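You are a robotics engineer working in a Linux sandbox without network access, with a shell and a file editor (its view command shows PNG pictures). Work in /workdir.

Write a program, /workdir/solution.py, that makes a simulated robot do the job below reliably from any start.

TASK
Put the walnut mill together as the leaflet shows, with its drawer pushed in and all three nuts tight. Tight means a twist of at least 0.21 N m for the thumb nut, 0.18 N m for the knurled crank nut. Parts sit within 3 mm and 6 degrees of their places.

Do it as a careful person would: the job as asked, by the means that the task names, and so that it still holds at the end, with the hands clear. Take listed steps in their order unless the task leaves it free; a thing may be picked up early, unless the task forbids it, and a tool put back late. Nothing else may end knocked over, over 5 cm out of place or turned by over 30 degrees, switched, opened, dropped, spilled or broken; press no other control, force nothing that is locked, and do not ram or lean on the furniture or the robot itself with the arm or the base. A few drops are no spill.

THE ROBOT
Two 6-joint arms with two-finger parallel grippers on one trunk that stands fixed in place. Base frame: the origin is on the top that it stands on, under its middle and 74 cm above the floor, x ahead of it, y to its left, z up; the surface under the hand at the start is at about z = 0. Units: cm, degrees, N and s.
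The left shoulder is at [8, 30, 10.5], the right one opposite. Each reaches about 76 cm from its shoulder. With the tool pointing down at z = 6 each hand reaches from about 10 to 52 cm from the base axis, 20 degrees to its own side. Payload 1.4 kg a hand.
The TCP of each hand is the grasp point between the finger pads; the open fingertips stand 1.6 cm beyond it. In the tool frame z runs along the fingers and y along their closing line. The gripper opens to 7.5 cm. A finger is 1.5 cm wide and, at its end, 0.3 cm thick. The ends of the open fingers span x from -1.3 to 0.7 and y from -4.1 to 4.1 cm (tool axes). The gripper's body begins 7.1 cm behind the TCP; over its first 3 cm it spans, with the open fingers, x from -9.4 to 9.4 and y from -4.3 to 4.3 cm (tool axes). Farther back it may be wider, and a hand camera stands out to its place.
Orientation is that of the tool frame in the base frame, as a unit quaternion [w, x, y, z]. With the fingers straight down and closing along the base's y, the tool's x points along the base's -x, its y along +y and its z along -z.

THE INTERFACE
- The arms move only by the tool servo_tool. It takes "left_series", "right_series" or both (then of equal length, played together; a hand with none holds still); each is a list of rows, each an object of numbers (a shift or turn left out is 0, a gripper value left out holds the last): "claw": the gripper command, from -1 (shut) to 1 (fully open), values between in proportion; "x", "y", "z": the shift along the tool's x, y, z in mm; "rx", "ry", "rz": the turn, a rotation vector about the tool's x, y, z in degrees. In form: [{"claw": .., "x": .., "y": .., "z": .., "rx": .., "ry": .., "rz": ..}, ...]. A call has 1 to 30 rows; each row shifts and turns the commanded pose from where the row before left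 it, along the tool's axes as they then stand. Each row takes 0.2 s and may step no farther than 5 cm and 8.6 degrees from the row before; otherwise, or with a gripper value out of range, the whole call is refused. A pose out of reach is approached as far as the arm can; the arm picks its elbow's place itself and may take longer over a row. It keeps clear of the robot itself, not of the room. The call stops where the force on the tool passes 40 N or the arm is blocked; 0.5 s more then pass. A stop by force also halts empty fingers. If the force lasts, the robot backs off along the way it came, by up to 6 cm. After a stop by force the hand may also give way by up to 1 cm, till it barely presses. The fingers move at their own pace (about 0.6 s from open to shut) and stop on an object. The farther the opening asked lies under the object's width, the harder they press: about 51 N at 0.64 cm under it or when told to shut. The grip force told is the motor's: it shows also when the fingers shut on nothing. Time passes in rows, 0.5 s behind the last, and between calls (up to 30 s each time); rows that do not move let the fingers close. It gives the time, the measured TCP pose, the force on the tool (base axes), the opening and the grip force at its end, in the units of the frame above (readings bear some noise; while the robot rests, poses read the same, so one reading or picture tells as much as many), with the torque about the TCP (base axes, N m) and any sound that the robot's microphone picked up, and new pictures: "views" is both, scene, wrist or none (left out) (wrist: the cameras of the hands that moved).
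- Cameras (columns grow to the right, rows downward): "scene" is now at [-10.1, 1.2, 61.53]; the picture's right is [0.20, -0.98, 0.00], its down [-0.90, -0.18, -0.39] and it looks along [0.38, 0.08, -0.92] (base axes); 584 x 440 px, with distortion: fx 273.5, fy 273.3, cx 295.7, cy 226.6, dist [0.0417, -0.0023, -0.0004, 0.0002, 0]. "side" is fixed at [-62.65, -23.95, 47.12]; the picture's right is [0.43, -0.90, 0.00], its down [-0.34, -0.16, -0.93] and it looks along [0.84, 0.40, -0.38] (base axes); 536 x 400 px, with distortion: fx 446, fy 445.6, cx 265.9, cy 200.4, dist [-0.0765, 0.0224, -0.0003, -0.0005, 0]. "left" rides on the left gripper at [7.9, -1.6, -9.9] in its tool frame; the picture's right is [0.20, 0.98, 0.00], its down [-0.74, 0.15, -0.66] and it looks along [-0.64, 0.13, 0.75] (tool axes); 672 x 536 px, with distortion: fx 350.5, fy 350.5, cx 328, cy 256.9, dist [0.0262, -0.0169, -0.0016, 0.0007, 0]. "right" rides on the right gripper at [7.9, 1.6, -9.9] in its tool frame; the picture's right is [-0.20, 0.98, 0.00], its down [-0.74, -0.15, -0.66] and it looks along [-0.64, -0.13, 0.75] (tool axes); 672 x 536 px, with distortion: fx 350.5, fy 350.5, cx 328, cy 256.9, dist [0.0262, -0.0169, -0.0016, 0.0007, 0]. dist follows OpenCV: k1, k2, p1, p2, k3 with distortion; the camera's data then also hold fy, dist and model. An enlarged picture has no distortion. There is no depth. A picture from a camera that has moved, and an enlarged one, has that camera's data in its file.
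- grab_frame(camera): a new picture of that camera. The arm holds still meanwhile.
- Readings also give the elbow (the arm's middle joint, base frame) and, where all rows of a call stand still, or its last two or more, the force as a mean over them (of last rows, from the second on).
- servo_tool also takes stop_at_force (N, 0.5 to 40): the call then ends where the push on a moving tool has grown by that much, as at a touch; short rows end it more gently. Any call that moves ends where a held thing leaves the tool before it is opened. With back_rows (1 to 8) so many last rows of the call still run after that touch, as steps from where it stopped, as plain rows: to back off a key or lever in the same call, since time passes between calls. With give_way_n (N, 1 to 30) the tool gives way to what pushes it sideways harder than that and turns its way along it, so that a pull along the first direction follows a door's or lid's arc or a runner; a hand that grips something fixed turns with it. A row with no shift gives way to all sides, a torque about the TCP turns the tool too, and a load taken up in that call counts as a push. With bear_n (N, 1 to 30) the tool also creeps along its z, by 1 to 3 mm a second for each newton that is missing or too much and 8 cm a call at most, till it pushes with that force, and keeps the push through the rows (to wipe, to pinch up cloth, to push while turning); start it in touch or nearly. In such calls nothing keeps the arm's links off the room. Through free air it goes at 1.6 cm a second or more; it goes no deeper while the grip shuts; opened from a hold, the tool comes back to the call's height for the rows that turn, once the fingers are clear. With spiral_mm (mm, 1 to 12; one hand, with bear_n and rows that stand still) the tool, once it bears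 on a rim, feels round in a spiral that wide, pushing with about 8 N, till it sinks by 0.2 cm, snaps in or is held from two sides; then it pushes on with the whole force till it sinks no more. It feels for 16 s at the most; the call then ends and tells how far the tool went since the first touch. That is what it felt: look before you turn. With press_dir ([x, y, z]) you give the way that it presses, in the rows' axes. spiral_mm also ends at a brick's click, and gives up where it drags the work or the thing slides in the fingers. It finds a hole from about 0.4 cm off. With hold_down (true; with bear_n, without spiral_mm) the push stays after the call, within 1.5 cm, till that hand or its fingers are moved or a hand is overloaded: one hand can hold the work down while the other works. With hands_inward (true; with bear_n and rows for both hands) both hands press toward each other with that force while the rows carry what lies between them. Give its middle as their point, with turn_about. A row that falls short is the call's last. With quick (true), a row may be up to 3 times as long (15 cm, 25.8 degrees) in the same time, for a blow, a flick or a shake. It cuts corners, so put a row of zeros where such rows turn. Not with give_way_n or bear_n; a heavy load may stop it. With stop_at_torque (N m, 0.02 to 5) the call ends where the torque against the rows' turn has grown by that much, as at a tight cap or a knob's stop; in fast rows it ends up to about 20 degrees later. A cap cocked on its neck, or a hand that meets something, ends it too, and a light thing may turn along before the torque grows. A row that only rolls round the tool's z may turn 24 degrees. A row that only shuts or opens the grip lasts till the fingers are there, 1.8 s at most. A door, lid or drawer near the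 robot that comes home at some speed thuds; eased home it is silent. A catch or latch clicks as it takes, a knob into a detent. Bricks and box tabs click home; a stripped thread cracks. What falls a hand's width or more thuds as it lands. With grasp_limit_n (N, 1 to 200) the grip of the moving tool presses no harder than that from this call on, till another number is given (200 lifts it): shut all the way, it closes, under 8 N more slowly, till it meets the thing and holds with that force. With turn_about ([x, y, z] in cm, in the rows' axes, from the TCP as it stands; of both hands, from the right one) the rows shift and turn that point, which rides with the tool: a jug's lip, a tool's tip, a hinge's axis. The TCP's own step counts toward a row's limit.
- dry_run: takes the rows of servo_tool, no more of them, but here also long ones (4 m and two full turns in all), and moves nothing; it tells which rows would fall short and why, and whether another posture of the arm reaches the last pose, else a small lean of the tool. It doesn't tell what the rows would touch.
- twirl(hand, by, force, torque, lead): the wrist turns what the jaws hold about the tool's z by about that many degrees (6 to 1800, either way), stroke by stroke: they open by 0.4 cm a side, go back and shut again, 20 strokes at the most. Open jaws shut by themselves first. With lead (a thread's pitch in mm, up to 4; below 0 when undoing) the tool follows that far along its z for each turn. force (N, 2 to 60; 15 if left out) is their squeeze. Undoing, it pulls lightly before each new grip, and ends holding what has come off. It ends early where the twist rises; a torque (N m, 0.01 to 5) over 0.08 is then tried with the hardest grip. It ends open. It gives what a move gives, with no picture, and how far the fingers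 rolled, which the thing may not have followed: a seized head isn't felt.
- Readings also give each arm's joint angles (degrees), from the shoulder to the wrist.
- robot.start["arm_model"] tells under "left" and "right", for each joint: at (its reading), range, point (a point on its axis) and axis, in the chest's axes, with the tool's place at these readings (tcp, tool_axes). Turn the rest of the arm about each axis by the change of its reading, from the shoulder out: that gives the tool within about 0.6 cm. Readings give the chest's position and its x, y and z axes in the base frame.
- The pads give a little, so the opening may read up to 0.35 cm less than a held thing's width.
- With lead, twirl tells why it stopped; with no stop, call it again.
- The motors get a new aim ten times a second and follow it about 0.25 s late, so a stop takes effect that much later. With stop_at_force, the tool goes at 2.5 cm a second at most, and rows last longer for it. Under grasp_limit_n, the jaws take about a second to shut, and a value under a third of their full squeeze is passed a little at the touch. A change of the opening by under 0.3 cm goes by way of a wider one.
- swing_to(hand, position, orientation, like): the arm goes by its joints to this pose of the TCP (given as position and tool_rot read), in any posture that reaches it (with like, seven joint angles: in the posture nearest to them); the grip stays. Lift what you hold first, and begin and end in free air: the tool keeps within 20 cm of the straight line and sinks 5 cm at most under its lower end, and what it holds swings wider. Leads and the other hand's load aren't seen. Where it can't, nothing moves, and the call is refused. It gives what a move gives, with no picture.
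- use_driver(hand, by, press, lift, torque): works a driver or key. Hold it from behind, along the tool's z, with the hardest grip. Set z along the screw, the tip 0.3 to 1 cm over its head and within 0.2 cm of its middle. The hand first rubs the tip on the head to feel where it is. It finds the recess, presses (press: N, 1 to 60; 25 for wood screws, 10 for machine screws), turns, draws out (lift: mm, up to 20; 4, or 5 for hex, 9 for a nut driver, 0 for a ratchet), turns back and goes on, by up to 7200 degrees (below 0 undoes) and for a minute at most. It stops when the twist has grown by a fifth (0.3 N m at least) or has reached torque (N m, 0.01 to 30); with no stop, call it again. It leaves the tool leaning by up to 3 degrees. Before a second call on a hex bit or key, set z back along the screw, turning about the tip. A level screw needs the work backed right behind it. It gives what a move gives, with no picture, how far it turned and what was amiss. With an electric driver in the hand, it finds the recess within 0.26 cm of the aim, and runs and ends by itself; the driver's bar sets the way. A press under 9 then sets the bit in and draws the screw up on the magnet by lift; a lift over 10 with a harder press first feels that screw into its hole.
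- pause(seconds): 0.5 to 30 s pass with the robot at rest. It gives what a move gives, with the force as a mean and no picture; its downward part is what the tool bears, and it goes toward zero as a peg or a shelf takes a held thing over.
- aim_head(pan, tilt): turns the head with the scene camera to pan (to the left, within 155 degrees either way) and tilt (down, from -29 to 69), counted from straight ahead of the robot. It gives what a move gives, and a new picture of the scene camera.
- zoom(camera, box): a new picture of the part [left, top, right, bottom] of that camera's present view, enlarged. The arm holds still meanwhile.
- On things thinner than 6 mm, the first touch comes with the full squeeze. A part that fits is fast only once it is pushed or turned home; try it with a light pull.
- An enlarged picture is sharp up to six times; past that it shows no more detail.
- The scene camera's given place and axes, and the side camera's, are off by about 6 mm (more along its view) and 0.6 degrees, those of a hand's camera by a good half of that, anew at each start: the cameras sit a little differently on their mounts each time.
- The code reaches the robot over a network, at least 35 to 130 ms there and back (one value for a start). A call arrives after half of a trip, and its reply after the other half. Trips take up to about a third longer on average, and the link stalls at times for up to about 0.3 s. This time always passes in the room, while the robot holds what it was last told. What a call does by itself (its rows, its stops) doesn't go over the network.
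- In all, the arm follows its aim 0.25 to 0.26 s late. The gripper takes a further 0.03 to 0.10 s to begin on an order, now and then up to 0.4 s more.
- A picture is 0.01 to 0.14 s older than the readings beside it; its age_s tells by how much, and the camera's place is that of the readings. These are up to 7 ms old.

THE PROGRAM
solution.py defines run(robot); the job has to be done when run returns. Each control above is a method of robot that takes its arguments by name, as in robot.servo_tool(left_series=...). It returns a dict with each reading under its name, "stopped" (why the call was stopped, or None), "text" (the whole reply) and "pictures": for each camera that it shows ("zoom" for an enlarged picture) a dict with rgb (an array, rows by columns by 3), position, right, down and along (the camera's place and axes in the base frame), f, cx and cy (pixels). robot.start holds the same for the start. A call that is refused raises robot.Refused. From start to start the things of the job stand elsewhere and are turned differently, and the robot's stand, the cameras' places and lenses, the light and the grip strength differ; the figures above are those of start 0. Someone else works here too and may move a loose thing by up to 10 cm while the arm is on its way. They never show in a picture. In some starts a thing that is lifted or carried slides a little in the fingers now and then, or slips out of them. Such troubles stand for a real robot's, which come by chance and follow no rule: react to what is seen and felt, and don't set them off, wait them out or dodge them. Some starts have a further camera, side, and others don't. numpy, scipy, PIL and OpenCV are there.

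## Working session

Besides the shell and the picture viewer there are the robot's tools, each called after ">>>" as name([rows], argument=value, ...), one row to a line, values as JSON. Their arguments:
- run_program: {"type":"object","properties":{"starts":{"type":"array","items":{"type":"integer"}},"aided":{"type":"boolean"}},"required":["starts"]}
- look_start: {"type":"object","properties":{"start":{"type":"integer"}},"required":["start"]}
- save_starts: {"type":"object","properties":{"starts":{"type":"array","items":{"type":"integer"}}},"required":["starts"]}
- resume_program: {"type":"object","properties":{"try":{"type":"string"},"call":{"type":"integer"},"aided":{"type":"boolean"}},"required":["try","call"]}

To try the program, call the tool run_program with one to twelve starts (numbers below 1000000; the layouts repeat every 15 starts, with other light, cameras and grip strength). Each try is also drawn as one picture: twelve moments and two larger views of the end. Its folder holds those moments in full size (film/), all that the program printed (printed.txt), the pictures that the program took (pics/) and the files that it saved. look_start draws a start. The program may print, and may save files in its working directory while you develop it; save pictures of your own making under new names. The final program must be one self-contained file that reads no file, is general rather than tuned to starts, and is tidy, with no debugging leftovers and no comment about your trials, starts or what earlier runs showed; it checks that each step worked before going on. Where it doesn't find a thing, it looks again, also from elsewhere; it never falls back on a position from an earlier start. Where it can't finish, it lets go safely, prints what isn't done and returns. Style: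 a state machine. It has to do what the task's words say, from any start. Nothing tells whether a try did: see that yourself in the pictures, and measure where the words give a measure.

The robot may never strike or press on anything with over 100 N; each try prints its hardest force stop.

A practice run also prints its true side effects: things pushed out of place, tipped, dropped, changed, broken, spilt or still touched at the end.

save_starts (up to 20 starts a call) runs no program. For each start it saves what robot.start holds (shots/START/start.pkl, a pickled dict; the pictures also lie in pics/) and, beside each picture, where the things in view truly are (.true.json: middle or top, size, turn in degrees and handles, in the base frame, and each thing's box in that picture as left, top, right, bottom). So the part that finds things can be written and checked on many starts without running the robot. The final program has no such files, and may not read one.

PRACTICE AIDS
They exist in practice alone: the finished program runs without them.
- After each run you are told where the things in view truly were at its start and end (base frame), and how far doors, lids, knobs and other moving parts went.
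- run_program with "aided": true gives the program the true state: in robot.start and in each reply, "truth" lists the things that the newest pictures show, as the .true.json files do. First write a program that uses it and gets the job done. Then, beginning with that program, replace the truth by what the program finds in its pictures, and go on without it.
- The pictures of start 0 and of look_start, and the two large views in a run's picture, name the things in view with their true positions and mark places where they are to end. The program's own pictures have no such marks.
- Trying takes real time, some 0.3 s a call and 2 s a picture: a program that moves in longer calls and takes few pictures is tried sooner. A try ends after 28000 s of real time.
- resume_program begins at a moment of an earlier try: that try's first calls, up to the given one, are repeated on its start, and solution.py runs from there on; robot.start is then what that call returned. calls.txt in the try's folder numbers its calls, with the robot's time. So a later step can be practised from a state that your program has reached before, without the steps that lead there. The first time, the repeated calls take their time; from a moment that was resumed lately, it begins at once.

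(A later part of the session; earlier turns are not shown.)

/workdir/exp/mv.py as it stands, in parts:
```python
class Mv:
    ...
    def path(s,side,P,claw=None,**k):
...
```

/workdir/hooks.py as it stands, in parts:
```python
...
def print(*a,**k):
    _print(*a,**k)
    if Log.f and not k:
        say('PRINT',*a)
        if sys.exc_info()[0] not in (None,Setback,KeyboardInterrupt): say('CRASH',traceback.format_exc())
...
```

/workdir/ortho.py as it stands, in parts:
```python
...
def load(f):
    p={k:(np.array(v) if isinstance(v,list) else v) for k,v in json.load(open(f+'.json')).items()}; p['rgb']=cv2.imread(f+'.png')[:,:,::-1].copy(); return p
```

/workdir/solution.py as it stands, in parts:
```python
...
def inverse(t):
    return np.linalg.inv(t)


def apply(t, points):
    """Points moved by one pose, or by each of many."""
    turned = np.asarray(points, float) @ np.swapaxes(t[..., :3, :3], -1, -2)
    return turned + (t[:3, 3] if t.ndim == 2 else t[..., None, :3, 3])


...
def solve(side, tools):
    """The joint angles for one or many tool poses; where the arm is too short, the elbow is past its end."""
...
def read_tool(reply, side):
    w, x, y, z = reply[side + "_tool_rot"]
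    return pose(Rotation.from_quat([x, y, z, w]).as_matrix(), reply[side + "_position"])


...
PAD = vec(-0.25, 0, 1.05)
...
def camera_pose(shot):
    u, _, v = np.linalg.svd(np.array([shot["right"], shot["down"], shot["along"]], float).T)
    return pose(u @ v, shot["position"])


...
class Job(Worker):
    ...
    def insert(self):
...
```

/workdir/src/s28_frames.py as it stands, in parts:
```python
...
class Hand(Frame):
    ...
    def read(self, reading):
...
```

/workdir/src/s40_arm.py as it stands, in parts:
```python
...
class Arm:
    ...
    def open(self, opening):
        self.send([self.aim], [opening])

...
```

>>> run_program(starts=[135,136,137,138,139,149,151,152,154,164], aided=false)

```text
start 135: the program ran to its end; ended at 2507 s after 1555 calls; force stops 6, the hardest at 56 N; side effects: none; picture: runs/040_start135/film.png
truly, at the start (base frame, cm): walnut mill base middle [28.7, 10.0, 9.4], turned -131.0 degrees; nut drawer middle [49.1, 19.0, 2.3], turned -114.0 degrees; burr ring middle [41.8, 46.5, 1.0], turned 126.0 degrees; burr spindle middle [-7.0, -9.9, 1.2], turned 51.0 degrees; mill hopper middle [45.5, 36.1, 2.7], turned -45.0 degrees; bridge bar middle [15.1, -19.8, 0.5], turned -7.0 degrees; brass bushing middle [41.6, 0.4, 1.1], turned -69.0 degrees; mill crank middle [5.5, -5.6, 2.2], turned -136.0 degrees; thumb nut middle [16.4, 20.4, 0.7], turned 61.0 degrees; thumb nut middle [33.5, -5.9, 0.7], turned -134.0 degrees; knurled crank nut middle [30.6, 34.2, 0.7], turned 67.0 degrees; bag of walnuts middle [17.0, -42.4, 9.5], turned -147.0 degrees; spindle block middle [26.5, -9.5, 1.5], turned -135.0 degrees; leaflet middle [59.3, -2.9, 13.3], turned -138.0 degrees; cinnamon tin middle [82.7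, 23.3, 6.4], turned -124.0 degrees
truly, at the end (base frame, cm): walnut mill base middle [28.7, 10.0, 9.4], turned -131.0 degrees; nut drawer middle [29.0, 9.9, 3.9], turned -131.0 degrees; burr ring middle [30.6, 8.3, 10.8], turned 48.0 degrees; burr spindle middle [30.7, 8.3, 14.1], turned -102.0 degrees; mill hopper middle [30.7, 8.3, 13.3], turned -132.0 degrees; bridge bar middle [30.6, 8.3, 16.5], turned -131.0 degrees; brass bushing middle [30.7, 8.3, 17.1], turned -85.0 degrees; mill crank middle [34.9, 7.7, 21.3], turned -8.0 degrees; thumb nut middle [27.1, 4.3, 17.7], turned 146.0 degrees; thumb nut middle [34.1, 12.3, 17.7], turned 163.0 degrees; knurled crank nut middle [30.8, 8.3, 20.7], turned 127.0 degrees; bag of walnuts middle [17.0, -42.4, 9.5], turned -147.0 degrees; spindle block middle [26.5, -9.5, 1.5], turned -135.0 degrees
insert: the left arm was stopped on its way
insert: the left arm was stopped on its way
set_down: the right arm finds no clear way
fetch: the bridge sits badly in the hand
The thumb nut took a twist of 0.37 N m.
The thumb nut took a twist of 0.44 N m.
fetch: the fingers met something beside the crank
fetch: the crank nut is not in the hand
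fetch: the fingers missed the crank nut
fetch: the crank nut lies another way round
fetch: the fingers missed the crank nut
fetch: the fingers met something beside the crank nut
fetch: the fingers missed the crank nut
fetch: the crank nut lies another way round
The crank nut took a twist of 0.51 N m.
The mill is put together.

start 136: the program ran to its end; ended at 1743 s after 1127 calls; force stops 0; side effects: none; picture: runs/040_start136/film.png
truly, at the start (base frame, cm): walnut mill base middle [29.1, 14.8, 9.4], turned 85.0 degrees; nut drawer middle [42.3, 29.3, 2.3], turned -131.0 degrees; burr ring middle [56.0, 33.6, 1.0], turned -82.0 degrees; burr spindle middle [9.9, 5.6, 1.2], turned 49.0 degrees; mill hopper middle [61.3, 22.2, 2.7], turned -38.0 degrees; bridge bar middle [17.7, -20.9, 0.5], turned -132.0 degrees; brass bushing middle [39.2, -0.8, 1.1], turned -131.0 degrees; mill crank middle [4.1, -17.8, 2.2], turned 43.0 degrees; thumb nut middle [20.3, 2.7, 0.7], turned -137.0 degrees; thumb nut middle [23.0, -3.5, 0.7], turned -144.0 degrees; knurled crank nut middle [43.7, 4.8, 0.7], turned 14.0 degrees; bag of walnuts middle [17.0, -42.4, 9.5], turned -147.0 degrees; spindle block middle [26.5, -9.5, 1.5], turned -135.0 degrees; leaflet middle [48.9, -12.3, 13.3], turned -141.0 degrees; cinnamon tin middle [82.7, 23.3, 6.4], turned -124.0 degrees
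truly, at the end (base frame, cm): walnut mill base middle [29.1, 14.8, 9.4], turned 85.0 degrees; nut drawer middle [28.9, 14.9, 3.9], turned 85.0 degrees; burr ring middle [26.6, 15.0, 10.8], turned -94.0 degrees; burr spindle middle [26.5, 15.0, 14.1], turned 88.0 degrees; mill hopper middle [26.7, 15.0, 13.3], turned -127.0 degrees; bridge bar middle [26.6, 15.0, 16.5], turned 85.0 degrees; brass bushing middle [26.5, 15.0, 17.1], turned -80.0 degrees; mill crank middle [22.3, 14.8, 21.3], turned -177.0 degrees; thumb nut middle [26.2, 9.7, 17.7], turned 167.0 degrees; thumb nut middle [27.1, 20.3, 17.7], turned -164.0 degrees; knurled crank nut middle [26.4, 15.0, 20.7], turned -87.0 degrees; bag of walnuts middle [17.0, -42.4, 9.5], turned -147.0 degrees; leaflet middle [48.9, -12.3, 13.3], turned -141.0 degrees
insert: the left arm was stopped on its way
The thumb nut took a twist of 0.38 N m.
The thumb nut took a twist of 0.47 N m.
The crank nut took a twist of 0.33 N m.
The mill is put together.

start 137: the program ran to its end; ended at 1609 s after 982 calls; force stops 0; side effects: none; picture: runs/040_start137/film.png
truly, at the start (base frame, cm): walnut mill base middle [17.1, -5.4, 9.4], turned -67.0 degrees; nut drawer middle [28.5, 16.9, 2.3], turned -94.0 degrees; burr ring middle [35.1, 37.9, 1.0], turned 146.0 degrees; burr spindle middle [46.2, -25.3, 1.2], turned 160.0 degrees; mill hopper middle [43.3, 4.5, 2.7], turned -32.0 degrees; bridge bar middle [19.7, -37.8, 0.5], turned -90.0 degrees; brass bushing middle [13.8, 13.6, 1.1], turned -138.0 degrees; mill crank middle [47.4, -42.1, 2.2], turned -117.0 degrees; thumb nut middle [32.6, -20.8, 0.7], turned 65.0 degrees; thumb nut middle [20.8, -49.0, 0.7], turned -134.0 degrees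; knurled crank nut middle [17.3, 8.2, 0.7], turned 73.0 degrees; spindle block middle [41.1, -22.2, 1.5], turned -92.0 degrees; cinnamon tin middle [57.0, 40.0, 6.4], turned -79.0 degrees; bag of walnuts middle [57.0, -53.0, 9.5], turned -102.0 degrees; leaflet middle [61.7, -5.3, 13.3], turned -90.0 degrees
truly, at the end (base frame, cm): walnut mill base middle [17.1, -5.4, 9.4], turned -67.0 degrees; nut drawer middle [17.3, -5.3, 3.9], turned -67.0 degrees; burr ring middle [19.4, -4.5, 10.8], turned -68.0 degrees; burr spindle middle [19.5, -4.5, 14.1], turned 111.0 degrees; mill hopper middle [19.4, -4.6, 13.3], turned -112.0 degrees; bridge bar middle [19.4, -4.5, 16.5], turned -67.0 degrees; brass bushing middle [19.5, -4.5, 17.1], turned -52.0 degrees; mill crank middle [23.3, -2.7, 21.4], turned 26.0 degrees; thumb nut middle [17.3, 0.4, 17.7], turned 91.0 degrees; thumb nut middle [21.5, -9.3, 17.7], turned -28.0 degrees; knurled crank nut middle [19.5, -4.5, 20.7], turned 26.0 degrees; cinnamon tin middle [57.0, 40.0, 6.4], turned -79.0 degrees; spindle block middle [41.1, -22.2, 1.5], turned -92.0 degrees; bag of walnuts middle [57.0, -53.0, 9.5], turned -102.0 degrees
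fetch: the burr ring is not where it was
The thumb nut took a twist of 0.47 N m.
The thumb nut took a twist of 0.37 N m.
The crank nut took a twist of 0.45 N m.
The mill is put together.

start 138: the program ran to its end; ended at 1725 s after 1079 calls; force stops 0; side effects: none; picture: runs/040_start138/film.png
truly, at the start (base frame, cm): walnut mill base middle [34.8, 4.0, 9.4], turned 128.0 degrees; nut drawer middle [52.6, 46.2, 2.3], turned -70.0 degrees; burr ring middle [44.8, 30.8, 1.0], turned 67.0 degrees; burr spindle middle [22.1, 20.7, 1.2], turned 120.0 degrees; mill hopper middle [66.4, 17.9, 2.7], turned -32.0 degrees; bridge bar middle [12.7, -13.4, 0.5], turned -14.0 degrees; brass bushing middle [65.0, 40.0, 1.1], turned 149.0 degrees; mill crank middle [-6.1, -9.6, 2.2], turned -27.0 degrees; thumb nut middle [28.9, -25.7, 0.7], turned -150.0 degrees; thumb nut middle [13.9, 9.9, 0.7], turned 34.0 degrees; knurled crank nut middle [44.4, 17.9, 0.7], turned -1.0 degrees; spindle block middle [26.5, -9.5, 1.5], turned -135.0 degrees; bag of walnuts middle [17.0, -42.4, 9.5], turned -147.0 degrees; leaflet middle [53.8, -10.3, 13.3], turned -131.0 degrees; cinnamon tin middle [82.7, 23.3, 6.4], turned -124.0 degrees
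truly, at the end (base frame, cm): walnut mill base middle [34.8, 3.9, 9.4], turned 128.0 degrees; nut drawer middle [34.5, 3.9, 3.9], turned 128.0 degrees; burr ring middle [32.9, 2.4, 10.8], turned -52.0 degrees; burr spindle middle [32.9, 2.5, 14.1], turned 81.0 degrees; mill hopper middle [32.9, 2.4, 13.3], turned -18.0 degrees; bridge bar middle [32.9, 2.4, 16.5], turned -52.0 degrees; brass bushing middle [32.9, 2.5, 17.2], turned 116.0 degrees; mill crank middle [33.2, 6.7, 21.3], turned 86.0 degrees; thumb nut middle [36.1, -1.8, 17.7], turned 105.0 degrees; thumb nut middle [29.6, 6.6, 17.7], turned 12.0 degrees; knurled crank nut middle [32.9, 2.5, 20.7], turned -49.0 degrees; bag of walnuts middle [17.0, -42.4, 9.5], turned -147.0 degrees; spindle block middle [26.5, -9.5, 1.5], turned -135.0 degrees; leaflet middle [53.8, -10.3, 13.3], turned -131.0 degrees
fetch: the crank nut is not where it was
The thumb nut took a twist of 0.40 N m.
The thumb nut took a twist of 0.46 N m.
insert: the right arm finds no clear way
set_down: the right arm finds no clear way
The crank nut took a twist of 0.31 N m.
The mill is put together.

start 139: the program ran to its end; ended at 1704 s after 1074 calls; force stops 0; side effects: none; picture: runs/040_start139/film.png
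truly, at the start (base frame, cm): walnut mill base middle [19.3, 18.8, 9.4], turned -87.0 degrees; nut drawer middle [42.3, 37.9, 2.3], turned 162.0 degrees; burr ring middle [44.7, 7.1, 1.0], turned 77.0 degrees; burr spindle middle [9.9, -13.2, 1.8], turned 126.0 degrees; mill hopper middle [66.1, 33.0, 2.7], turned -13.0 degrees; bridge bar middle [20.0, -25.0, 0.5], turned 63.0 degrees; brass bushing middle [26.8, 2.6, 1.1], turned -60.0 degrees; mill crank middle [32.2, -4.9, 2.2], turned 132.0 degrees; thumb nut middle [33.3, 8.7, 0.7], turned -168.0 degrees; thumb nut middle [37.2, -1.1, 0.7], turned 65.0 degrees; knurled crank nut middle [14.1, -10.7, 0.7], turned -116.0 degrees; bag of walnuts middle [17.0, -42.4, 9.5], turned -147.0 degrees; spindle block middle [26.5, -9.5, 1.5], turned -135.0 degrees; leaflet middle [55.8, -9.2, 13.3], turned -132.0 degrees; cinnamon tin middle [82.7, 23.3, 6.4], turned -124.0 degrees
truly, at the end (base frame, cm): walnut mill base middle [18.4, 14.8, 9.4], turned -66.0 degrees; nut drawer middle [18.6, 15.0, 3.9], turned -66.0 degrees; burr ring middle [20.7, 15.8, 10.8], turned 114.0 degrees; burr spindle middle [20.6, 15.8, 14.1], turned 113.0 degrees; mill hopper middle [20.8, 15.8, 13.3], turned -17.0 degrees; bridge bar middle [20.7, 15.8, 16.5], turned 113.0 degrees; brass bushing middle [20.7, 15.8, 17.1], turned -82.0 degrees; mill crank middle [16.9, 14.0, 21.4], turned -156.0 degrees; thumb nut middle [18.6, 20.6, 17.7], turned 120.0 degrees; thumb nut middle [22.8, 10.9, 17.7], turned 2.0 degrees; knurled crank nut middle [20.6, 15.8, 20.7], turned -70.0 degrees; bag of walnuts middle [17.0, -42.4, 9.5], turned -147.0 degrees; spindle block middle [26.5, -9.5, 1.5], turned -135.0 degrees
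fetch: the bushing is not where it was
The thumb nut took a twist of 0.39 N m.
The thumb nut took a twist of 0.42 N m.
The crank nut took a twist of 0.40 N m.
The mill is put together.

start 149: the program ran to its end; ended at 1708 s after 1067 calls; force stops 0; side effects: none; picture: runs/040_start149/film.png
truly, at the start (base frame, cm): walnut mill base middle [20.6, 17.8, 9.4], turned 6.0 degrees; nut drawer middle [21.1, 39.6, 2.3], turned 124.0 degrees; burr ring middle [20.7, 60.9, 1.0], turned -107.0 degrees; burr spindle middle [41.5, 38.3, 1.2], turned -35.0 degrees; mill hopper middle [43.7, 56.8, 2.7], turned 125.0 degrees; bridge bar middle [36.8, -6.7, 0.5], turned 109.0 degrees; brass bushing middle [30.3, 51.3, 1.1], turned 111.0 degrees; mill crank middle [48.6, -4.5, 2.2], turned -77.0 degrees; thumb nut middle [35.5, 24.1, 0.7], turned 124.0 degrees; thumb nut middle [44.5, 17.5, 0.7], turned -15.0 degrees; knurled crank nut middle [22.5, 1.8, 0.7], turned -118.0 degrees; bag of walnuts middle [57.0, -23.0, 9.5], turned -102.0 degrees; chocolate baklava middle [43.2, -58.1, 1.7], turned -60.0 degrees; spindle block middle [40.5, 7.0, 1.5], turned -90.0 degrees; baklava tray middle [33.0, -66.0, 0.6], turned -90.0 degrees; cinnamon tin middle [57.0, 70.0, 6.4], turned -79.0 degrees
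truly, at the end (base frame, cm): walnut mill base middle [20.6, 17.8, 9.4], turned 6.0 degrees; nut drawer middle [20.7, 18.1, 3.9], turned 6.0 degrees; burr ring middle [20.4, 20.3, 10.8], turned -174.0 degrees; burr spindle middle [20.5, 20.3, 14.1], turned -174.0 degrees; mill hopper middle [20.5, 20.2, 13.3], turned 10.0 degrees; bridge bar middle [20.4, 20.3, 16.5], turned -174.0 degrees; brass bushing middle [20.5, 20.3, 17.1], turned 50.0 degrees; mill crank middle [21.0, 16.1, 21.4], turned -84.0 degrees; thumb nut middle [15.1, 19.8, 17.7], turned 54.0 degrees; thumb nut middle [25.7, 20.8, 17.7], turned -11.0 degrees; knurled crank nut middle [20.5, 20.2, 20.7], turned -130.0 degrees; bag of walnuts middle [57.0, -23.0, 9.5], turned -102.0 degrees; tea tin middle [59.0, -50.5, 5.8], turned -79.0 degrees; walnut baklava middle [36.4, -58.1, 1.7], turned -60.0 degrees; leaflet middle [61.4, 24.0, 13.3], turned -90.0 degrees; pistachio baklava middle [29.6, -58.1, 1.7], turned -60.0 degrees
screw: the fingers met something at the thumb nut
The thumb nut took a twist of 0.42 N m.
The thumb nut took a twist of 0.41 N m.
The crank nut took a twist of 0.37 N m.
The mill is put together.

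start 151: the program ran to its end; ended at 1717 s after 1093 calls; force stops 0; side effects: none; picture: runs/040_start151/film.png
truly, at the start (base frame, cm): walnut mill base middle [29.1, 14.8, 9.4], turned 85.0 degrees; nut drawer middle [42.3, 29.3, 2.3], turned -131.0 degrees; burr ring middle [56.0, 33.6, 1.0], turned -82.0 degrees; burr spindle middle [9.9, 5.6, 1.2], turned 49.0 degrees; mill hopper middle [61.3, 22.2, 2.7], turned -38.0 degrees; bridge bar middle [17.7, -20.9, 0.5], turned -132.0 degrees; brass bushing middle [39.2, -0.8, 1.1], turned -131.0 degrees; mill crank middle [4.1, -17.8, 2.2], turned 43.0 degrees; thumb nut middle [20.3, 2.7, 0.7], turned -137.0 degrees; thumb nut middle [23.0, -3.5, 0.7], turned -144.0 degrees; knurled crank nut middle [43.7, 4.8, 0.7], turned 14.0 degrees; bag of walnuts middle [17.0, -42.4, 9.5], turned -147.0 degrees; spindle block middle [26.5, -9.5, 1.5], turned -135.0 degrees; leaflet middle [48.9, -12.3, 13.3], turned -141.0 degrees; cinnamon tin middle [82.7, 23.3, 6.4], turned -124.0 degrees
truly, at the end (base frame, cm): walnut mill base middle [29.1, 14.8, 9.4], turned 85.0 degrees; nut drawer middle [28.9, 14.8, 3.9], turned 85.0 degrees; burr ring middle [26.7, 15.1, 10.8], turned -95.0 degrees; burr spindle middle [26.5, 15.0, 14.1], turned 85.0 degrees; mill hopper middle [26.7, 15.1, 13.3], turned -83.0 degrees; bridge bar middle [26.6, 15.0, 16.5], turned 85.0 degrees; brass bushing middle [26.5, 14.9, 17.1], turned -80.0 degrees; mill crank middle [22.3, 15.0, 21.3], turned 179.0 degrees; thumb nut middle [26.2, 9.7, 17.7], turned 143.0 degrees; thumb nut middle [27.1, 20.3, 17.7], turned -165.0 degrees; knurled crank nut middle [26.4, 14.9, 20.7], turned -93.0 degrees; bag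 of walnuts middle [17.0, -42.4, 9.5], turned -147.0 degrees; leaflet middle [48.9, -12.3, 13.3], turned -141.0 degrees
fetch: the bridge is not where it was
The thumb nut took a twist of 0.55 N m.
The thumb nut took a twist of 0.37 N m.
The crank nut took a twist of 0.51 N m.
The mill is put together.

start 152: the program ran to its end; ended at 1665 s after 975 calls; force stops 0; side effects: none; picture: runs/040_start152/film.png
truly, at the start (base frame, cm): walnut mill base middle [17.1, -5.4, 9.4], turned -67.0 degrees; nut drawer middle [28.5, 16.9, 2.3], turned -94.0 degrees; burr ring middle [35.1, 37.9, 1.0], turned 146.0 degrees; burr spindle middle [46.2, -25.3, 1.2], turned 160.0 degrees; mill hopper middle [43.3, 4.5, 2.7], turned -32.0 degrees; bridge bar middle [19.7, -37.8, 0.5], turned -90.0 degrees; brass bushing middle [13.8, 13.6, 1.1], turned -138.0 degrees; mill crank middle [47.4, -42.1, 2.2], turned -117.0 degrees; thumb nut middle [32.6, -20.8, 0.7], turned 65.0 degrees; thumb nut middle [20.8, -49.0, 0.7], turned -134.0 degrees; knurled crank nut middle [17.3, 8.2, 0.7], turned 73.0 degrees; spindle block middle [41.1, -22.2, 1.5], turned -92.0 degrees; cinnamon tin middle [57.0, 40.0, 6.4], turned -79.0 degrees; bag of walnuts middle [57.0, -53.0, 9.5], turned -102.0 degrees; leaflet middle [61.7, -5.3, 13.3], turned -90.0 degrees
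truly, at the end (base frame, cm): walnut mill base middle [17.1, -5.4, 9.4], turned -67.0 degrees; nut drawer middle [17.3, -5.2, 3.9], turned -67.0 degrees; burr ring middle [19.4, -4.4, 10.8], turned 114.0 degrees; burr spindle middle [19.5, -4.4, 14.1], turned 99.0 degrees; mill hopper middle [19.4, -4.5, 13.3], turned -106.0 degrees; bridge bar middle [19.4, -4.5, 16.5], turned -67.0 degrees; brass bushing middle [19.5, -4.4, 17.1], turned -52.0 degrees; mill crank middle [23.6, -3.4, 21.4], turned 14.0 degrees; thumb nut middle [17.3, 0.5, 17.7], turned 61.0 degrees; thumb nut middle [21.5, -9.3, 17.7], turned -84.0 degrees; knurled crank nut middle [19.6, -4.4, 20.7], turned 14.0 degrees; cinnamon tin middle [57.0, 40.0, 6.4], turned -79.0 degrees; spindle block middle [41.1, -22.2, 1.5], turned -92.0 degrees; bag of walnuts middle [57.0, -53.0, 9.5], turned -102.0 degrees
fetch: the thumb nut is not where it was
The thumb nut took a twist of 0.37 N m.
The thumb nut took a twist of 0.42 N m.
The crank nut took a twist of 0.32 N m.
The mill is put together.

start 154: the program ran to its end; ended at 1877 s after 1195 calls; force stops 0; side effects: none; picture: runs/040_start154/film.png
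truly, at the start (base frame, cm): walnut mill base middle [19.3, 18.8, 9.4], turned -87.0 degrees; nut drawer middle [42.3, 37.9, 2.3], turned 162.0 degrees; burr ring middle [44.7, 7.1, 1.0], turned 77.0 degrees; burr spindle middle [9.9, -13.2, 1.8], turned 126.0 degrees; mill hopper middle [66.1, 33.0, 2.7], turned -13.0 degrees; bridge bar middle [20.0, -25.0, 0.5], turned 63.0 degrees; brass bushing middle [26.8, 2.6, 1.1], turned -60.0 degrees; mill crank middle [32.2, -4.9, 2.2], turned 132.0 degrees; thumb nut middle [33.3, 8.7, 0.7], turned -168.0 degrees; thumb nut middle [37.2, -1.1, 0.7], turned 65.0 degrees; knurled crank nut middle [14.1, -10.7, 0.7], turned -116.0 degrees; bag of walnuts middle [17.0, -42.4, 9.5], turned -147.0 degrees; spindle block middle [26.5, -9.5, 1.5], turned -135.0 degrees; leaflet middle [55.8, -9.2, 13.3], turned -132.0 degrees; cinnamon tin middle [82.7, 23.3, 6.4], turned -124.0 degrees
truly, at the end (base frame, cm): walnut mill base middle [17.8, 14.5, 9.4], turned -62.0 degrees; nut drawer middle [18.0, 14.6, 3.9], turned -62.0 degrees; burr ring middle [20.1, 15.7, 10.8], turned 118.0 degrees; burr spindle middle [20.0, 15.6, 14.1], turned 162.0 degrees; mill hopper middle [20.1, 15.7, 13.3], turned -30.0 degrees; bridge bar middle [20.0, 15.7, 16.5], turned 117.0 degrees; brass bushing middle [20.0, 15.6, 17.1], turned -107.0 degrees; mill crank middle [18.7, 11.6, 21.4], turned -108.0 degrees; thumb nut middle [17.6, 20.4, 17.7], turned 152.0 degrees; thumb nut middle [22.5, 11.0, 17.7], turned 22.0 degrees; knurled crank nut middle [19.9, 15.6, 20.7], turned 117.0 degrees; bag of walnuts middle [17.0, -42.4, 9.5], turned -147.0 degrees; spindle block middle [26.5, -9.5, 1.5], turned -135.0 degrees
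fetch: the thumb nut is not where it was
The thumb nut took a twist of 0.51 N m.
The thumb nut took a twist of 0.46 N m.
The crank nut took a twist of 0.33 N m.
The mill is put together.

start 164: the program ran to its end; ended at 1630 s after 1065 calls; force stops 0; side effects: none; picture: runs/040_start164/film.png
truly, at the start (base frame, cm): walnut mill base middle [20.6, 17.8, 9.4], turned 6.0 degrees; nut drawer middle [21.1, 39.6, 2.3], turned 124.0 degrees; burr ring middle [20.7, 60.9, 1.0], turned -107.0 degrees; burr spindle middle [41.5, 38.3, 1.2], turned -35.0 degrees; mill hopper middle [43.7, 56.8, 2.7], turned 125.0 degrees; bridge bar middle [36.8, -6.7, 0.5], turned 109.0 degrees; brass bushing middle [30.3, 51.3, 1.1], turned 111.0 degrees; mill crank middle [48.6, -4.5, 2.2], turned -77.0 degrees; thumb nut middle [35.5, 24.1, 0.7], turned 124.0 degrees; thumb nut middle [44.5, 17.5, 0.7], turned -15.0 degrees; knurled crank nut middle [22.5, 1.8, 0.7], turned -118.0 degrees; bag of walnuts middle [57.0, -23.0, 9.5], turned -102.0 degrees; tea tin middle [59.0, -50.5, 5.8], turned -79.0 degrees; chocolate baklava middle [43.2, -58.1, 1.7], turned -60.0 degrees; spindle block middle [40.5, 7.0, 1.5], turned -90.0 degrees; baklava tray middle [33.0, -66.0, 0.6], turned -90.0 degrees
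truly, at the end (base frame, cm): walnut mill base middle [20.6, 17.9, 9.4], turned 6.0 degrees; nut drawer middle [20.5, 18.1, 3.9], turned 6.0 degrees; burr ring middle [20.4, 20.4, 10.8], turned -174.0 degrees; burr spindle middle [20.5, 20.3, 14.1], turned -176.0 degrees; mill hopper middle [20.5, 20.2, 13.3], turned 9.0 degrees; bridge bar middle [20.5, 20.4, 16.5], turned -174.0 degrees; brass bushing middle [20.5, 20.4, 17.1], turned 51.0 degrees; mill crank middle [20.9, 16.2, 21.4], turned -86.0 degrees; thumb nut middle [15.1, 19.8, 17.7], turned 62.0 degrees; thumb nut middle [25.7, 20.9, 17.7], turned -11.0 degrees; knurled crank nut middle [20.5, 20.3, 20.7], turned -90.0 degrees; bag of walnuts middle [57.0, -23.0, 9.5], turned -102.0 degrees; tea tin middle [59.0, -50.5, 5.8], turned -79.0 degrees; walnut baklava middle [36.4, -58.1, 1.7], turned -60.0 degrees; pistachio baklava middle [29.6, -58.1, 1.7], turned -60.0 degrees; leaflet middle [61.4, 24.0, 13.3], turned -90.0 degrees
screw: the fingers met something at the thumb nut
The thumb nut took a twist of 0.39 N m.
The thumb nut took a twist of 0.36 N m.
The crank nut took a twist of 0.36 N m.
The mill is put together.
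```

View /workdir/runs/040_start135/film.png

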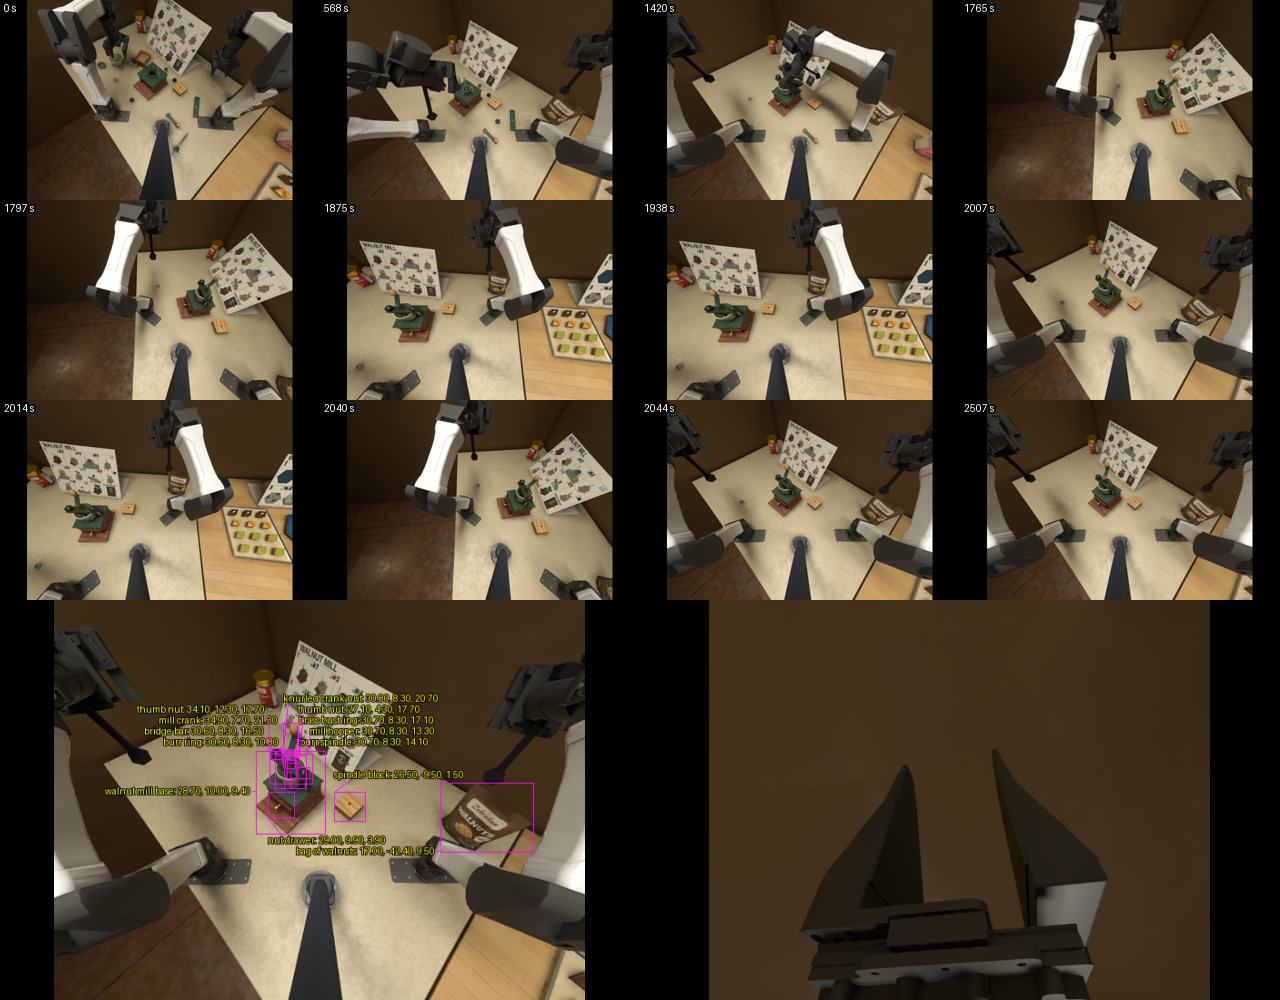

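```bash
cd /workdir && grep -n swing runs/040_start135/calls.txt | tr '\n' ';'; echo; grep -c swing runs/0{39,40}_*/calls.txt | tr '\n' ' '; awk '{print NF}' runs/040_start135/calls.txt | sort | uniq -c; awk 'NF>4' runs/040_start135/calls.txt | cut -c1-250 | head -20; ls runs/040_start135/film; ls runs/040_start135/pics/*.png | wc -l
```

```text
111:111 143.4 s swing_to;147:147 192.6 s swing_to;981:981 1501.7 s swing_to;1081:1081 1673.3 s swing_to;1114:1114 1738.0 s swing_to;1118:1118 1742.2 s swing_to;1122:1122 1746.3 s swing_to;1181:1181 1847.2 s swing_to;1187:1187 1853.7 s swing_to;1218:1218 1918.7 s swing_to;
runs/039_start125/calls.txt:0 runs/039_start126/calls.txt:0 runs/039_start127/calls.txt:3 runs/039_start128/calls.txt:0 runs/039_start129/calls.txt:2 runs/039_start130/calls.txt:0 runs/039_start131/calls.txt:0 runs/039_start132/calls.txt:0 runs/039_start133/calls.txt:1 runs/039_start134/calls.txt:0 runs/040_start135/calls.txt:10 runs/040_start136/calls.txt:1 runs/040_start137/calls.txt:0 runs/040_start138/calls.txt:0 runs/040_start139/calls.txt:0 runs/040_start149/calls.txt:0 runs/040_start151/calls.txt:0 runs/040_start152/calls.txt:0 runs/040_start154/calls.txt:0 runs/040_start164/calls.txt:0    1555 4
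00_0s.png
01_568s.png
02_1420s.png
03_1765s.png
04_1797s.png
05_1875s.png
06_1938s.png
07_2007s.png
08_2014s.png
09_2040s.png
10_2044s.png
11_2507s.png
691
```

```bash
cd /workdir && python3 - <<'EOF'
import itertools,glob,json,cv2,numpy as np,os
d='runs/040_start135/'
L=[l.split() for l in open(d+'calls.txt')]
o=[]
for k,g in itertools.groupby([l for l in L if 1640<float(l[1]) and float(l[1])<2150],key=lambda l:l[3]):
    g=list(g); o.append(f"{g[0][0]}@{float(g[0][1]):.0f}:{k[:2]}{len(g)}")
print(' '.join(o))
F=sorted(glob.glob(d+'pics/*.json'),key=lambda f:int(os.path.basename(f).split('_')[0]))
print(open(F[400]).read()[:700]); print([os.path.basename(f) for f in F[-5:]])
EOF
```

```text
1061@1641:se4 1065@1646:zo2 1067@1646:gr1 1068@1646:zo1 1069@1659:se2 1071@1664:zo2 1073@1664:gr1 1074@1667:se1 1075@1667:zo2 1077@1668:se4 1081@1673:sw1 1082@1675:se3 1085@1680:zo1 1086@1682:gr1 1087@1682:zo10 1097@1688:ai1 1098@1688:gr1 1099@1690:ai1 1100@1691:gr1 1101@1692:ai1 1102@1692:gr1 1103@1729:se2 1105@1730:zo2 1107@1730:gr1 1108@1733:se1 1109@1733:zo2 1111@1735:se3 1114@1738:sw1 1115@1739:se3 1118@1742:sw1 1119@1743:se3 1122@1746:sw1 1123@1748:se5 1128@1759:zo1 1129@1760:gr1 1130@1760:zo9 1139@1765:ai1 1140@1765:gr1 1141@1767:ai1 1142@1767:gr1 1143@1769:ai1 1144@1769:gr1 1145@1780:se1 1146@1780:zo2 1148@1780:gr1 1149@1783:se3 1152@1790:zo1 1153@1791:gr1 1154@1791:zo9 1163@1797:ai1 1164@1797:gr1 1165@1799:ai1 1166@1799:gr1 1167@1801:ai1 1168@1801:gr1 1169@1837:se1 1170@1837:zo2 1172@1837:gr1 1173@1840:se1 1174@1840:zo2 1176@1842:se5 1181@1847:sw1 1182@1848:se5 1187@1854:sw1 1188@1855:se4 1192@1865:zo1 1193@1866:gr1 1194@1867:zo9 1203@1872:ai1 1204@1872:gr1 1205@1874:ai1 1206@1875:gr1 1207@1876:ai1 1208@1876:gr1 1209@1913:se2 1211@1914:zo2 1213@1914:gr1 1214@1916:se1 1215@1916:zo2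 1217@1918:se1 1218@1919:sw1 1219@1920:se4 1223@1930:zo1 1224@1931:gr1 1225@1931:zo10 1235@1936:ai1 1236@1936:gr1 1237@1938:ai1 1238@1938:gr1 1239@1940:ai1 1240@1940:gr1 1241@1976:se2 1243@1978:zo2 1245@1978:gr1 1246@1980:se1 1247@1980:zo2 1249@1982:se17 1266@2006:zo1 1267@2006:gr1 1268@2007:zo10 1278@2011:ai1 1279@2012:gr1 1280@2014:ai1 1281@2014:gr1 1282@2015:ai1 1283@2015:gr1 1284@2024:se1 1285@2024:zo2 1287@2024:gr1 1288@2027:se3 1291@2034:zo1 1292@2035:gr1 1293@2035:zo9 1302@2040:ai1 1303@2040:gr1 1304@2042:ai1 1305@2042:gr1 1306@2043:ai1 1307@2044:gr1 1308@2078:se1 1309@2078:zo2 1311@2078:gr1 1312@2081:se1 1313@2081:zo2 1315@2083:se3 1318@2086:zo2 1320@2093:se2 1322@2098:zo2 1324@2098:gr1 1325@2101:se1 1326@2101:zo2 1328@2102:se5 1333@2108:zo2 1335@2145:se2
{"position": [21.97, 14.62, 22.86], "right": [0.0913, 0.9897, -0.1108], "down": [0.2996, 0.0787, 0.9508], "along": [0.9496, -0.1201, -0.2894], "f": 892.4, "cx": 323.6, "cy": 369.2, "age_s": 0.037}
['1605_zoom.json', '1606_left.json', '1609_zoom.json', '1610_zoom.json', '1611_left.json']
```

```bash
cd /workdir && python3 - <<'EOF'
import glob,json,cv2,numpy as np,os
d='runs/040_start135/'
F=sorted(glob.glob(d+'pics/*.json'),key=lambda f:int(os.path.basename(f).split('_')[0]))
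print(len(F),[int(os.path.basename(f).split('_')[0]) for f in F][::25])
sel=[]
for f in F:
    j=json.load(open(f)); n=int(os.path.basename(f).split('_')[0])
    if 'position' in j and n>1080 and j['position'][2]<35 and j['position'][1]>18 and 'zoom' in f and j['along'][2]<-.3: sel.append((n,f,j['position']))
print([(n,p) for n,f,p in sel])
ims=[]
for n,f,p in sel[:20]:
    im=cv2.resize(cv2.imread(f[:-4]+'png'),(320,256)); cv2.putText(im,str(n),(4,20),0,.7,(0,0,255),2); ims.append(im)
ims+=[ims[0]*0]*(-len(ims)%5)
cv2.imwrite('/tmp/n.jpg',np.vstack([np.hstack(ims[i:i+5]) for i in range(0,len(ims),5)]))
EOF
```

```text
691 [0, 31, 62, 99, 148, 188, 255, 311, 351, 412, 468, 503, 549, 612, 671, 785, 831, 1046, 1087, 1139, 1184, 1213, 1256, 1290, 1335, 1365, 1424, 1473]
[(1160, [25.29, 35.72, 20.13]), (1164, [26.21, 36.55, 15.83]), (1225, [26.07, 35.68, 20.29]), (1229, [26.46, 37.07, 16.2]), (1266, [25.36, 36.61, 20.13]), (1270, [26.02, 37.59, 16.02]), (1298, [27.28, 34.61, 20.59]), (1302, [27.34, 36.21, 16.72]), (1364, [30.69, 29.56, 17.42]), (1368, [30.8, 29.74, 13.13]), (1373, [30.96, 30.04, 15.67])]
```

View /tmp/n.jpg

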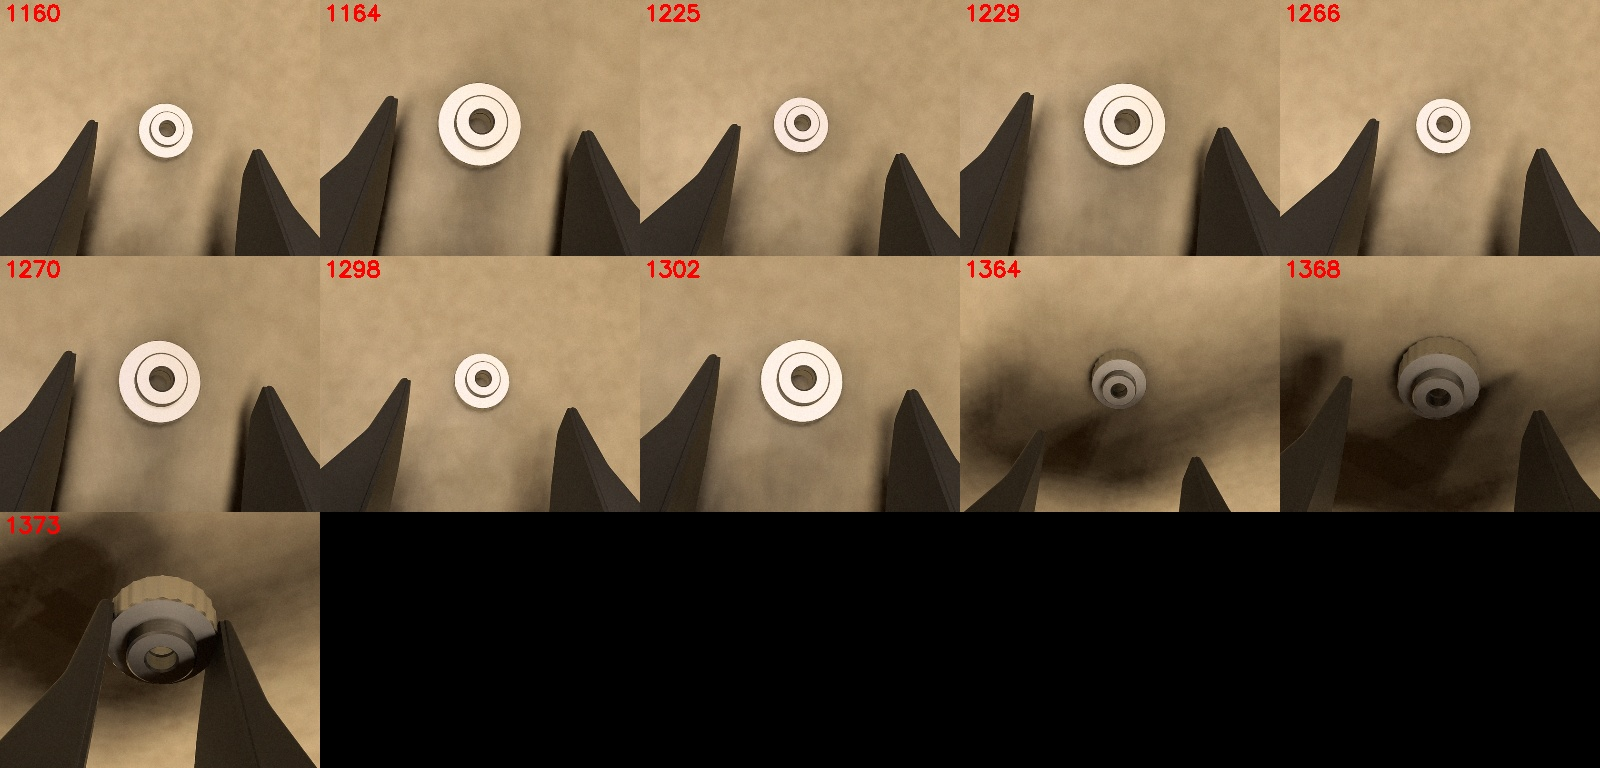

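```bash
cd /workdir && cat > /tmp/s.py <<'EOF'
import glob,json,cv2,numpy as np,os,sys,pickle
sys.path.insert(0,'/workdir')
from solution import *
np.set_printoptions(precision=2,suppress=True,linewidth=200)
S=pickle.load(open('shots/0/start.pkl','rb'))
local=inverse(read_tool(S,'left'))@camera_pose(S['pictures']['left'])
d='runs/040_start135/'
F=sorted(glob.glob(d+'pics/*.json'),key=lambda f:int(os.path.basename(f).split('_')[0]))
ims=[]
for f in F:
    j=json.load(open(f)); n=int(os.path.basename(f).split('_')[0])
    if 1110<n<1145: print(os.path.basename(f),j['position'])
    if 1110<n<1375 and 'left' in f:
        t=camera_pose(j)@inverse(local); q=solve('left',t)
        print(n,'pad',apply(t,PAD),'z',t[:3,2],'x',t[:3,0],'q',q.round(0),'body z',apply(t,[(-9.4,4.3,-7.1),(-9.4,-4.3,-7.1)])[:,2])
P=sorted(glob.glob(d+'pics/*.png'),key=lambda f:int(os.path.basename(f).split('_')[0]))
for f in P:
    n=int(os.path.basename(f).split('_')[0])
    if 1118<n<1138 or n in (1159,1161,1163,1228,1269):
        im=cv2.resize(cv2.imread(f),(400,310)); cv2.putText(im,os.path.basename(f),(4,20),0,.7,(0,0,255),2); ims.append(im)
ims+=[ims[0]*0]*(-len(ims)%4)
cv2.imwrite('/tmp/n.jpg',np.vstack([np.hstack(ims[i:i+4]) for i in range(0,len(ims),4)]))
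EOF
python3 /tmp/s.py; grep -n "class Hand" -A75 src/s28_frames.py
```

```text
1111_zoom.json [19.34, 14.97, 24.46]
1112_zoom.json [34.2, -19.28, 31.45]
1119_zoom.json [-9.04, 0.01, 62.35]
1120_zoom.json [17.92, 16.22, 28.27]
1121_left.json [17.92, 16.22, 28.27]
1121 pad [29.81  9.96 25.  ] z [ 0.52 -0.39 -0.76] x [-0.65  0.41 -0.64] q [-41. -15.  93.  62.  -3.  -7.] body z [36.94 37.29]
1122_zoom.json [34.2, -19.26, 31.46]
1125_zoom.json [-9.04, 0.01, 62.35]
1126_zoom.json [21.87, 22.1, 9.9]
1127_left.json [21.87, 22.1, 9.9]
1127 pad [29.57 32.97  6.19] z [ 0.39  0.47 -0.79] x [-0.56 -0.56 -0.61] q [ -9. -23. 138.  43. -32. -49.] body z [18.41 18.02]
1129_zoom.json [-9.04, 0.01, 62.35]
1130_zoom.json [22.83, 23.32, 5.94]
1139_zoom.json [-9.04, 0.01, 62.35]
1140_scene.json [-9.04, 0.01, 62.35]
1141_zoom.json [-9.04, 0.01, 62.35]
1142_zoom.json [-9.04, 0.01, 62.35]
1143_zoom.json [-9.04, 0.01, 62.35]
1144_zoom.json [-9.04, 0.01, 62.35]
1161 pad [26.78 36.7   6.42] z [ 0.28  0.62 -0.73] x [0.36 0.64 0.68] q [-26. -18. 149.  50. -43.  92.] body z [5.94 6.38]
1202 pad [26.39 38.33  6.61] z [ 0.52 -0.35 -0.78] x [-0.74  0.28 -0.61] q [ 43. -19. 135.  54.  37.  63.] body z [18.12 19.06]
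1226 pad [27.53 36.81  6.58] z [ 0.17  0.66 -0.73] x [0.23 0.7  0.68] q [-24.  -8. 141.  55. -42.  81.] body z [6.22 6.54]
1267 pad [26.84 37.38  6.4 ] z [ 0.27  0.61 -0.74] x [0.36 0.65 0.67] q [-23. -20. 150.  49. -42.  95.] body z [6.13 6.51]
1299 pad [27.83 36.7   6.93] z [-0.1   0.7  -0.71] x [-0.01  0.71  0.71] q [-20.  11. 125.  70. -39.  58.] body z [5.96 6.51]
1341 pad [28.19 37.04  7.06] z [-0.04  0.65 -0.75] x [-0.01 -0.76 -0.66] q [ -3.  -6. 124.  68. -41. -96.] body z [19.36 19.06]
1365 pad [28.51 38.39  7.  ] z [-0.05  0.06 -1.  ] x [ 0.   -1.   -0.06] q [ 26.  -1. 116.  67.  -5. -64.] body z [15.93 15.5 ]
111:class Hand(Frame):
112-    """The true tool pose: the motors' reading, corrected by what the pictures have taught about the arm.
113-
114-    The errors are a passing twist, the misplacement of the stand and of each link, and each joint's offset and sag.
115-    """
116-
117-    SPREAD = np.r_[np.repeat((0.06, 0.15) + (0.7, 0.8) + 6 * (0.3, 0.3), 3), np.repeat((1.4, 1.0), 6)]
118-
119-    def __init__(self, side, base, reading):
120-        super().__init__(base, reading)
121-        self.side, self.reading = side, reading
122-        self.errors = np.zeros(len(self.SPREAD))
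123-        self.belief.widen(self, np.diag(self.SPREAD ** 2))
124-        self.read(reading)
125-
126-    def slopes(self, reading):
127-        q = solve(self.side, reading)
128-        *frames, tool = links(self.side, q)
129-        by_joint = jacobian(self.side, q)
130-        own = np.kron(np.eye(2), tool[:3, :3].T) @ by_joint
131-        by_link = [twist_map(inverse(frame) @ tool) for frame in (shift(*ROOT[self.side]), *frames)]
132-        return np.hstack([np.eye(6), *by_link, own, own * by_joint[2] / 0.35])
133-
134-    def read(self, reading):
135-        distance, angle = gap(self.reading, reading)
136-        keep = np.ones(len(self.errors))
137-        keep[:6] = 0.95 * math.exp(-distance / 25 - angle / 60)
138-        self.errors *= keep
139-        self.belief.fade(self, keep)
140-        self.belief.widen(self, np.diag((1 - keep ** 2) * self.SPREAD ** 2))
141-        self.reading, self.basis = reading, self.slopes(reading)
142-        self.nudge(0.0)
143-
144-    def nudge(self, change):
145-        self.errors += change
146-        self.local = self.reading @ twisted(self.basis @ self.errors)
147-        vars(self).pop("misreading", None)
148-
149-    def mistrust(self):
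150-        """Adds doubt, so that the next pictures can overrule what was learnt in other postures."""
151-        self.belief.widen(self, 0.1 * np.diag(self.SPREAD ** 2))
152-
153-    def reading_for(self, true):
154-        reading = true @ inverse(twisted(self.basis @ self.errors))
155-        for _ in range(2):
156-            reading = true @ inverse(twisted(self.slopes(reading) @ self.errors))
157-        return reading
158-
159-    @cached_property
160-    def misreading(self):
161-        """By how much the joints read off when the arm reaches far out over the table."""
162-        q = vec(bearing(vec(45, 0, 0) - ROOT[self.side]), 20, 60, 55, 0, 0)
163-        return solve(self.side, self.reading_for(forward(self.side, q))) - q
```

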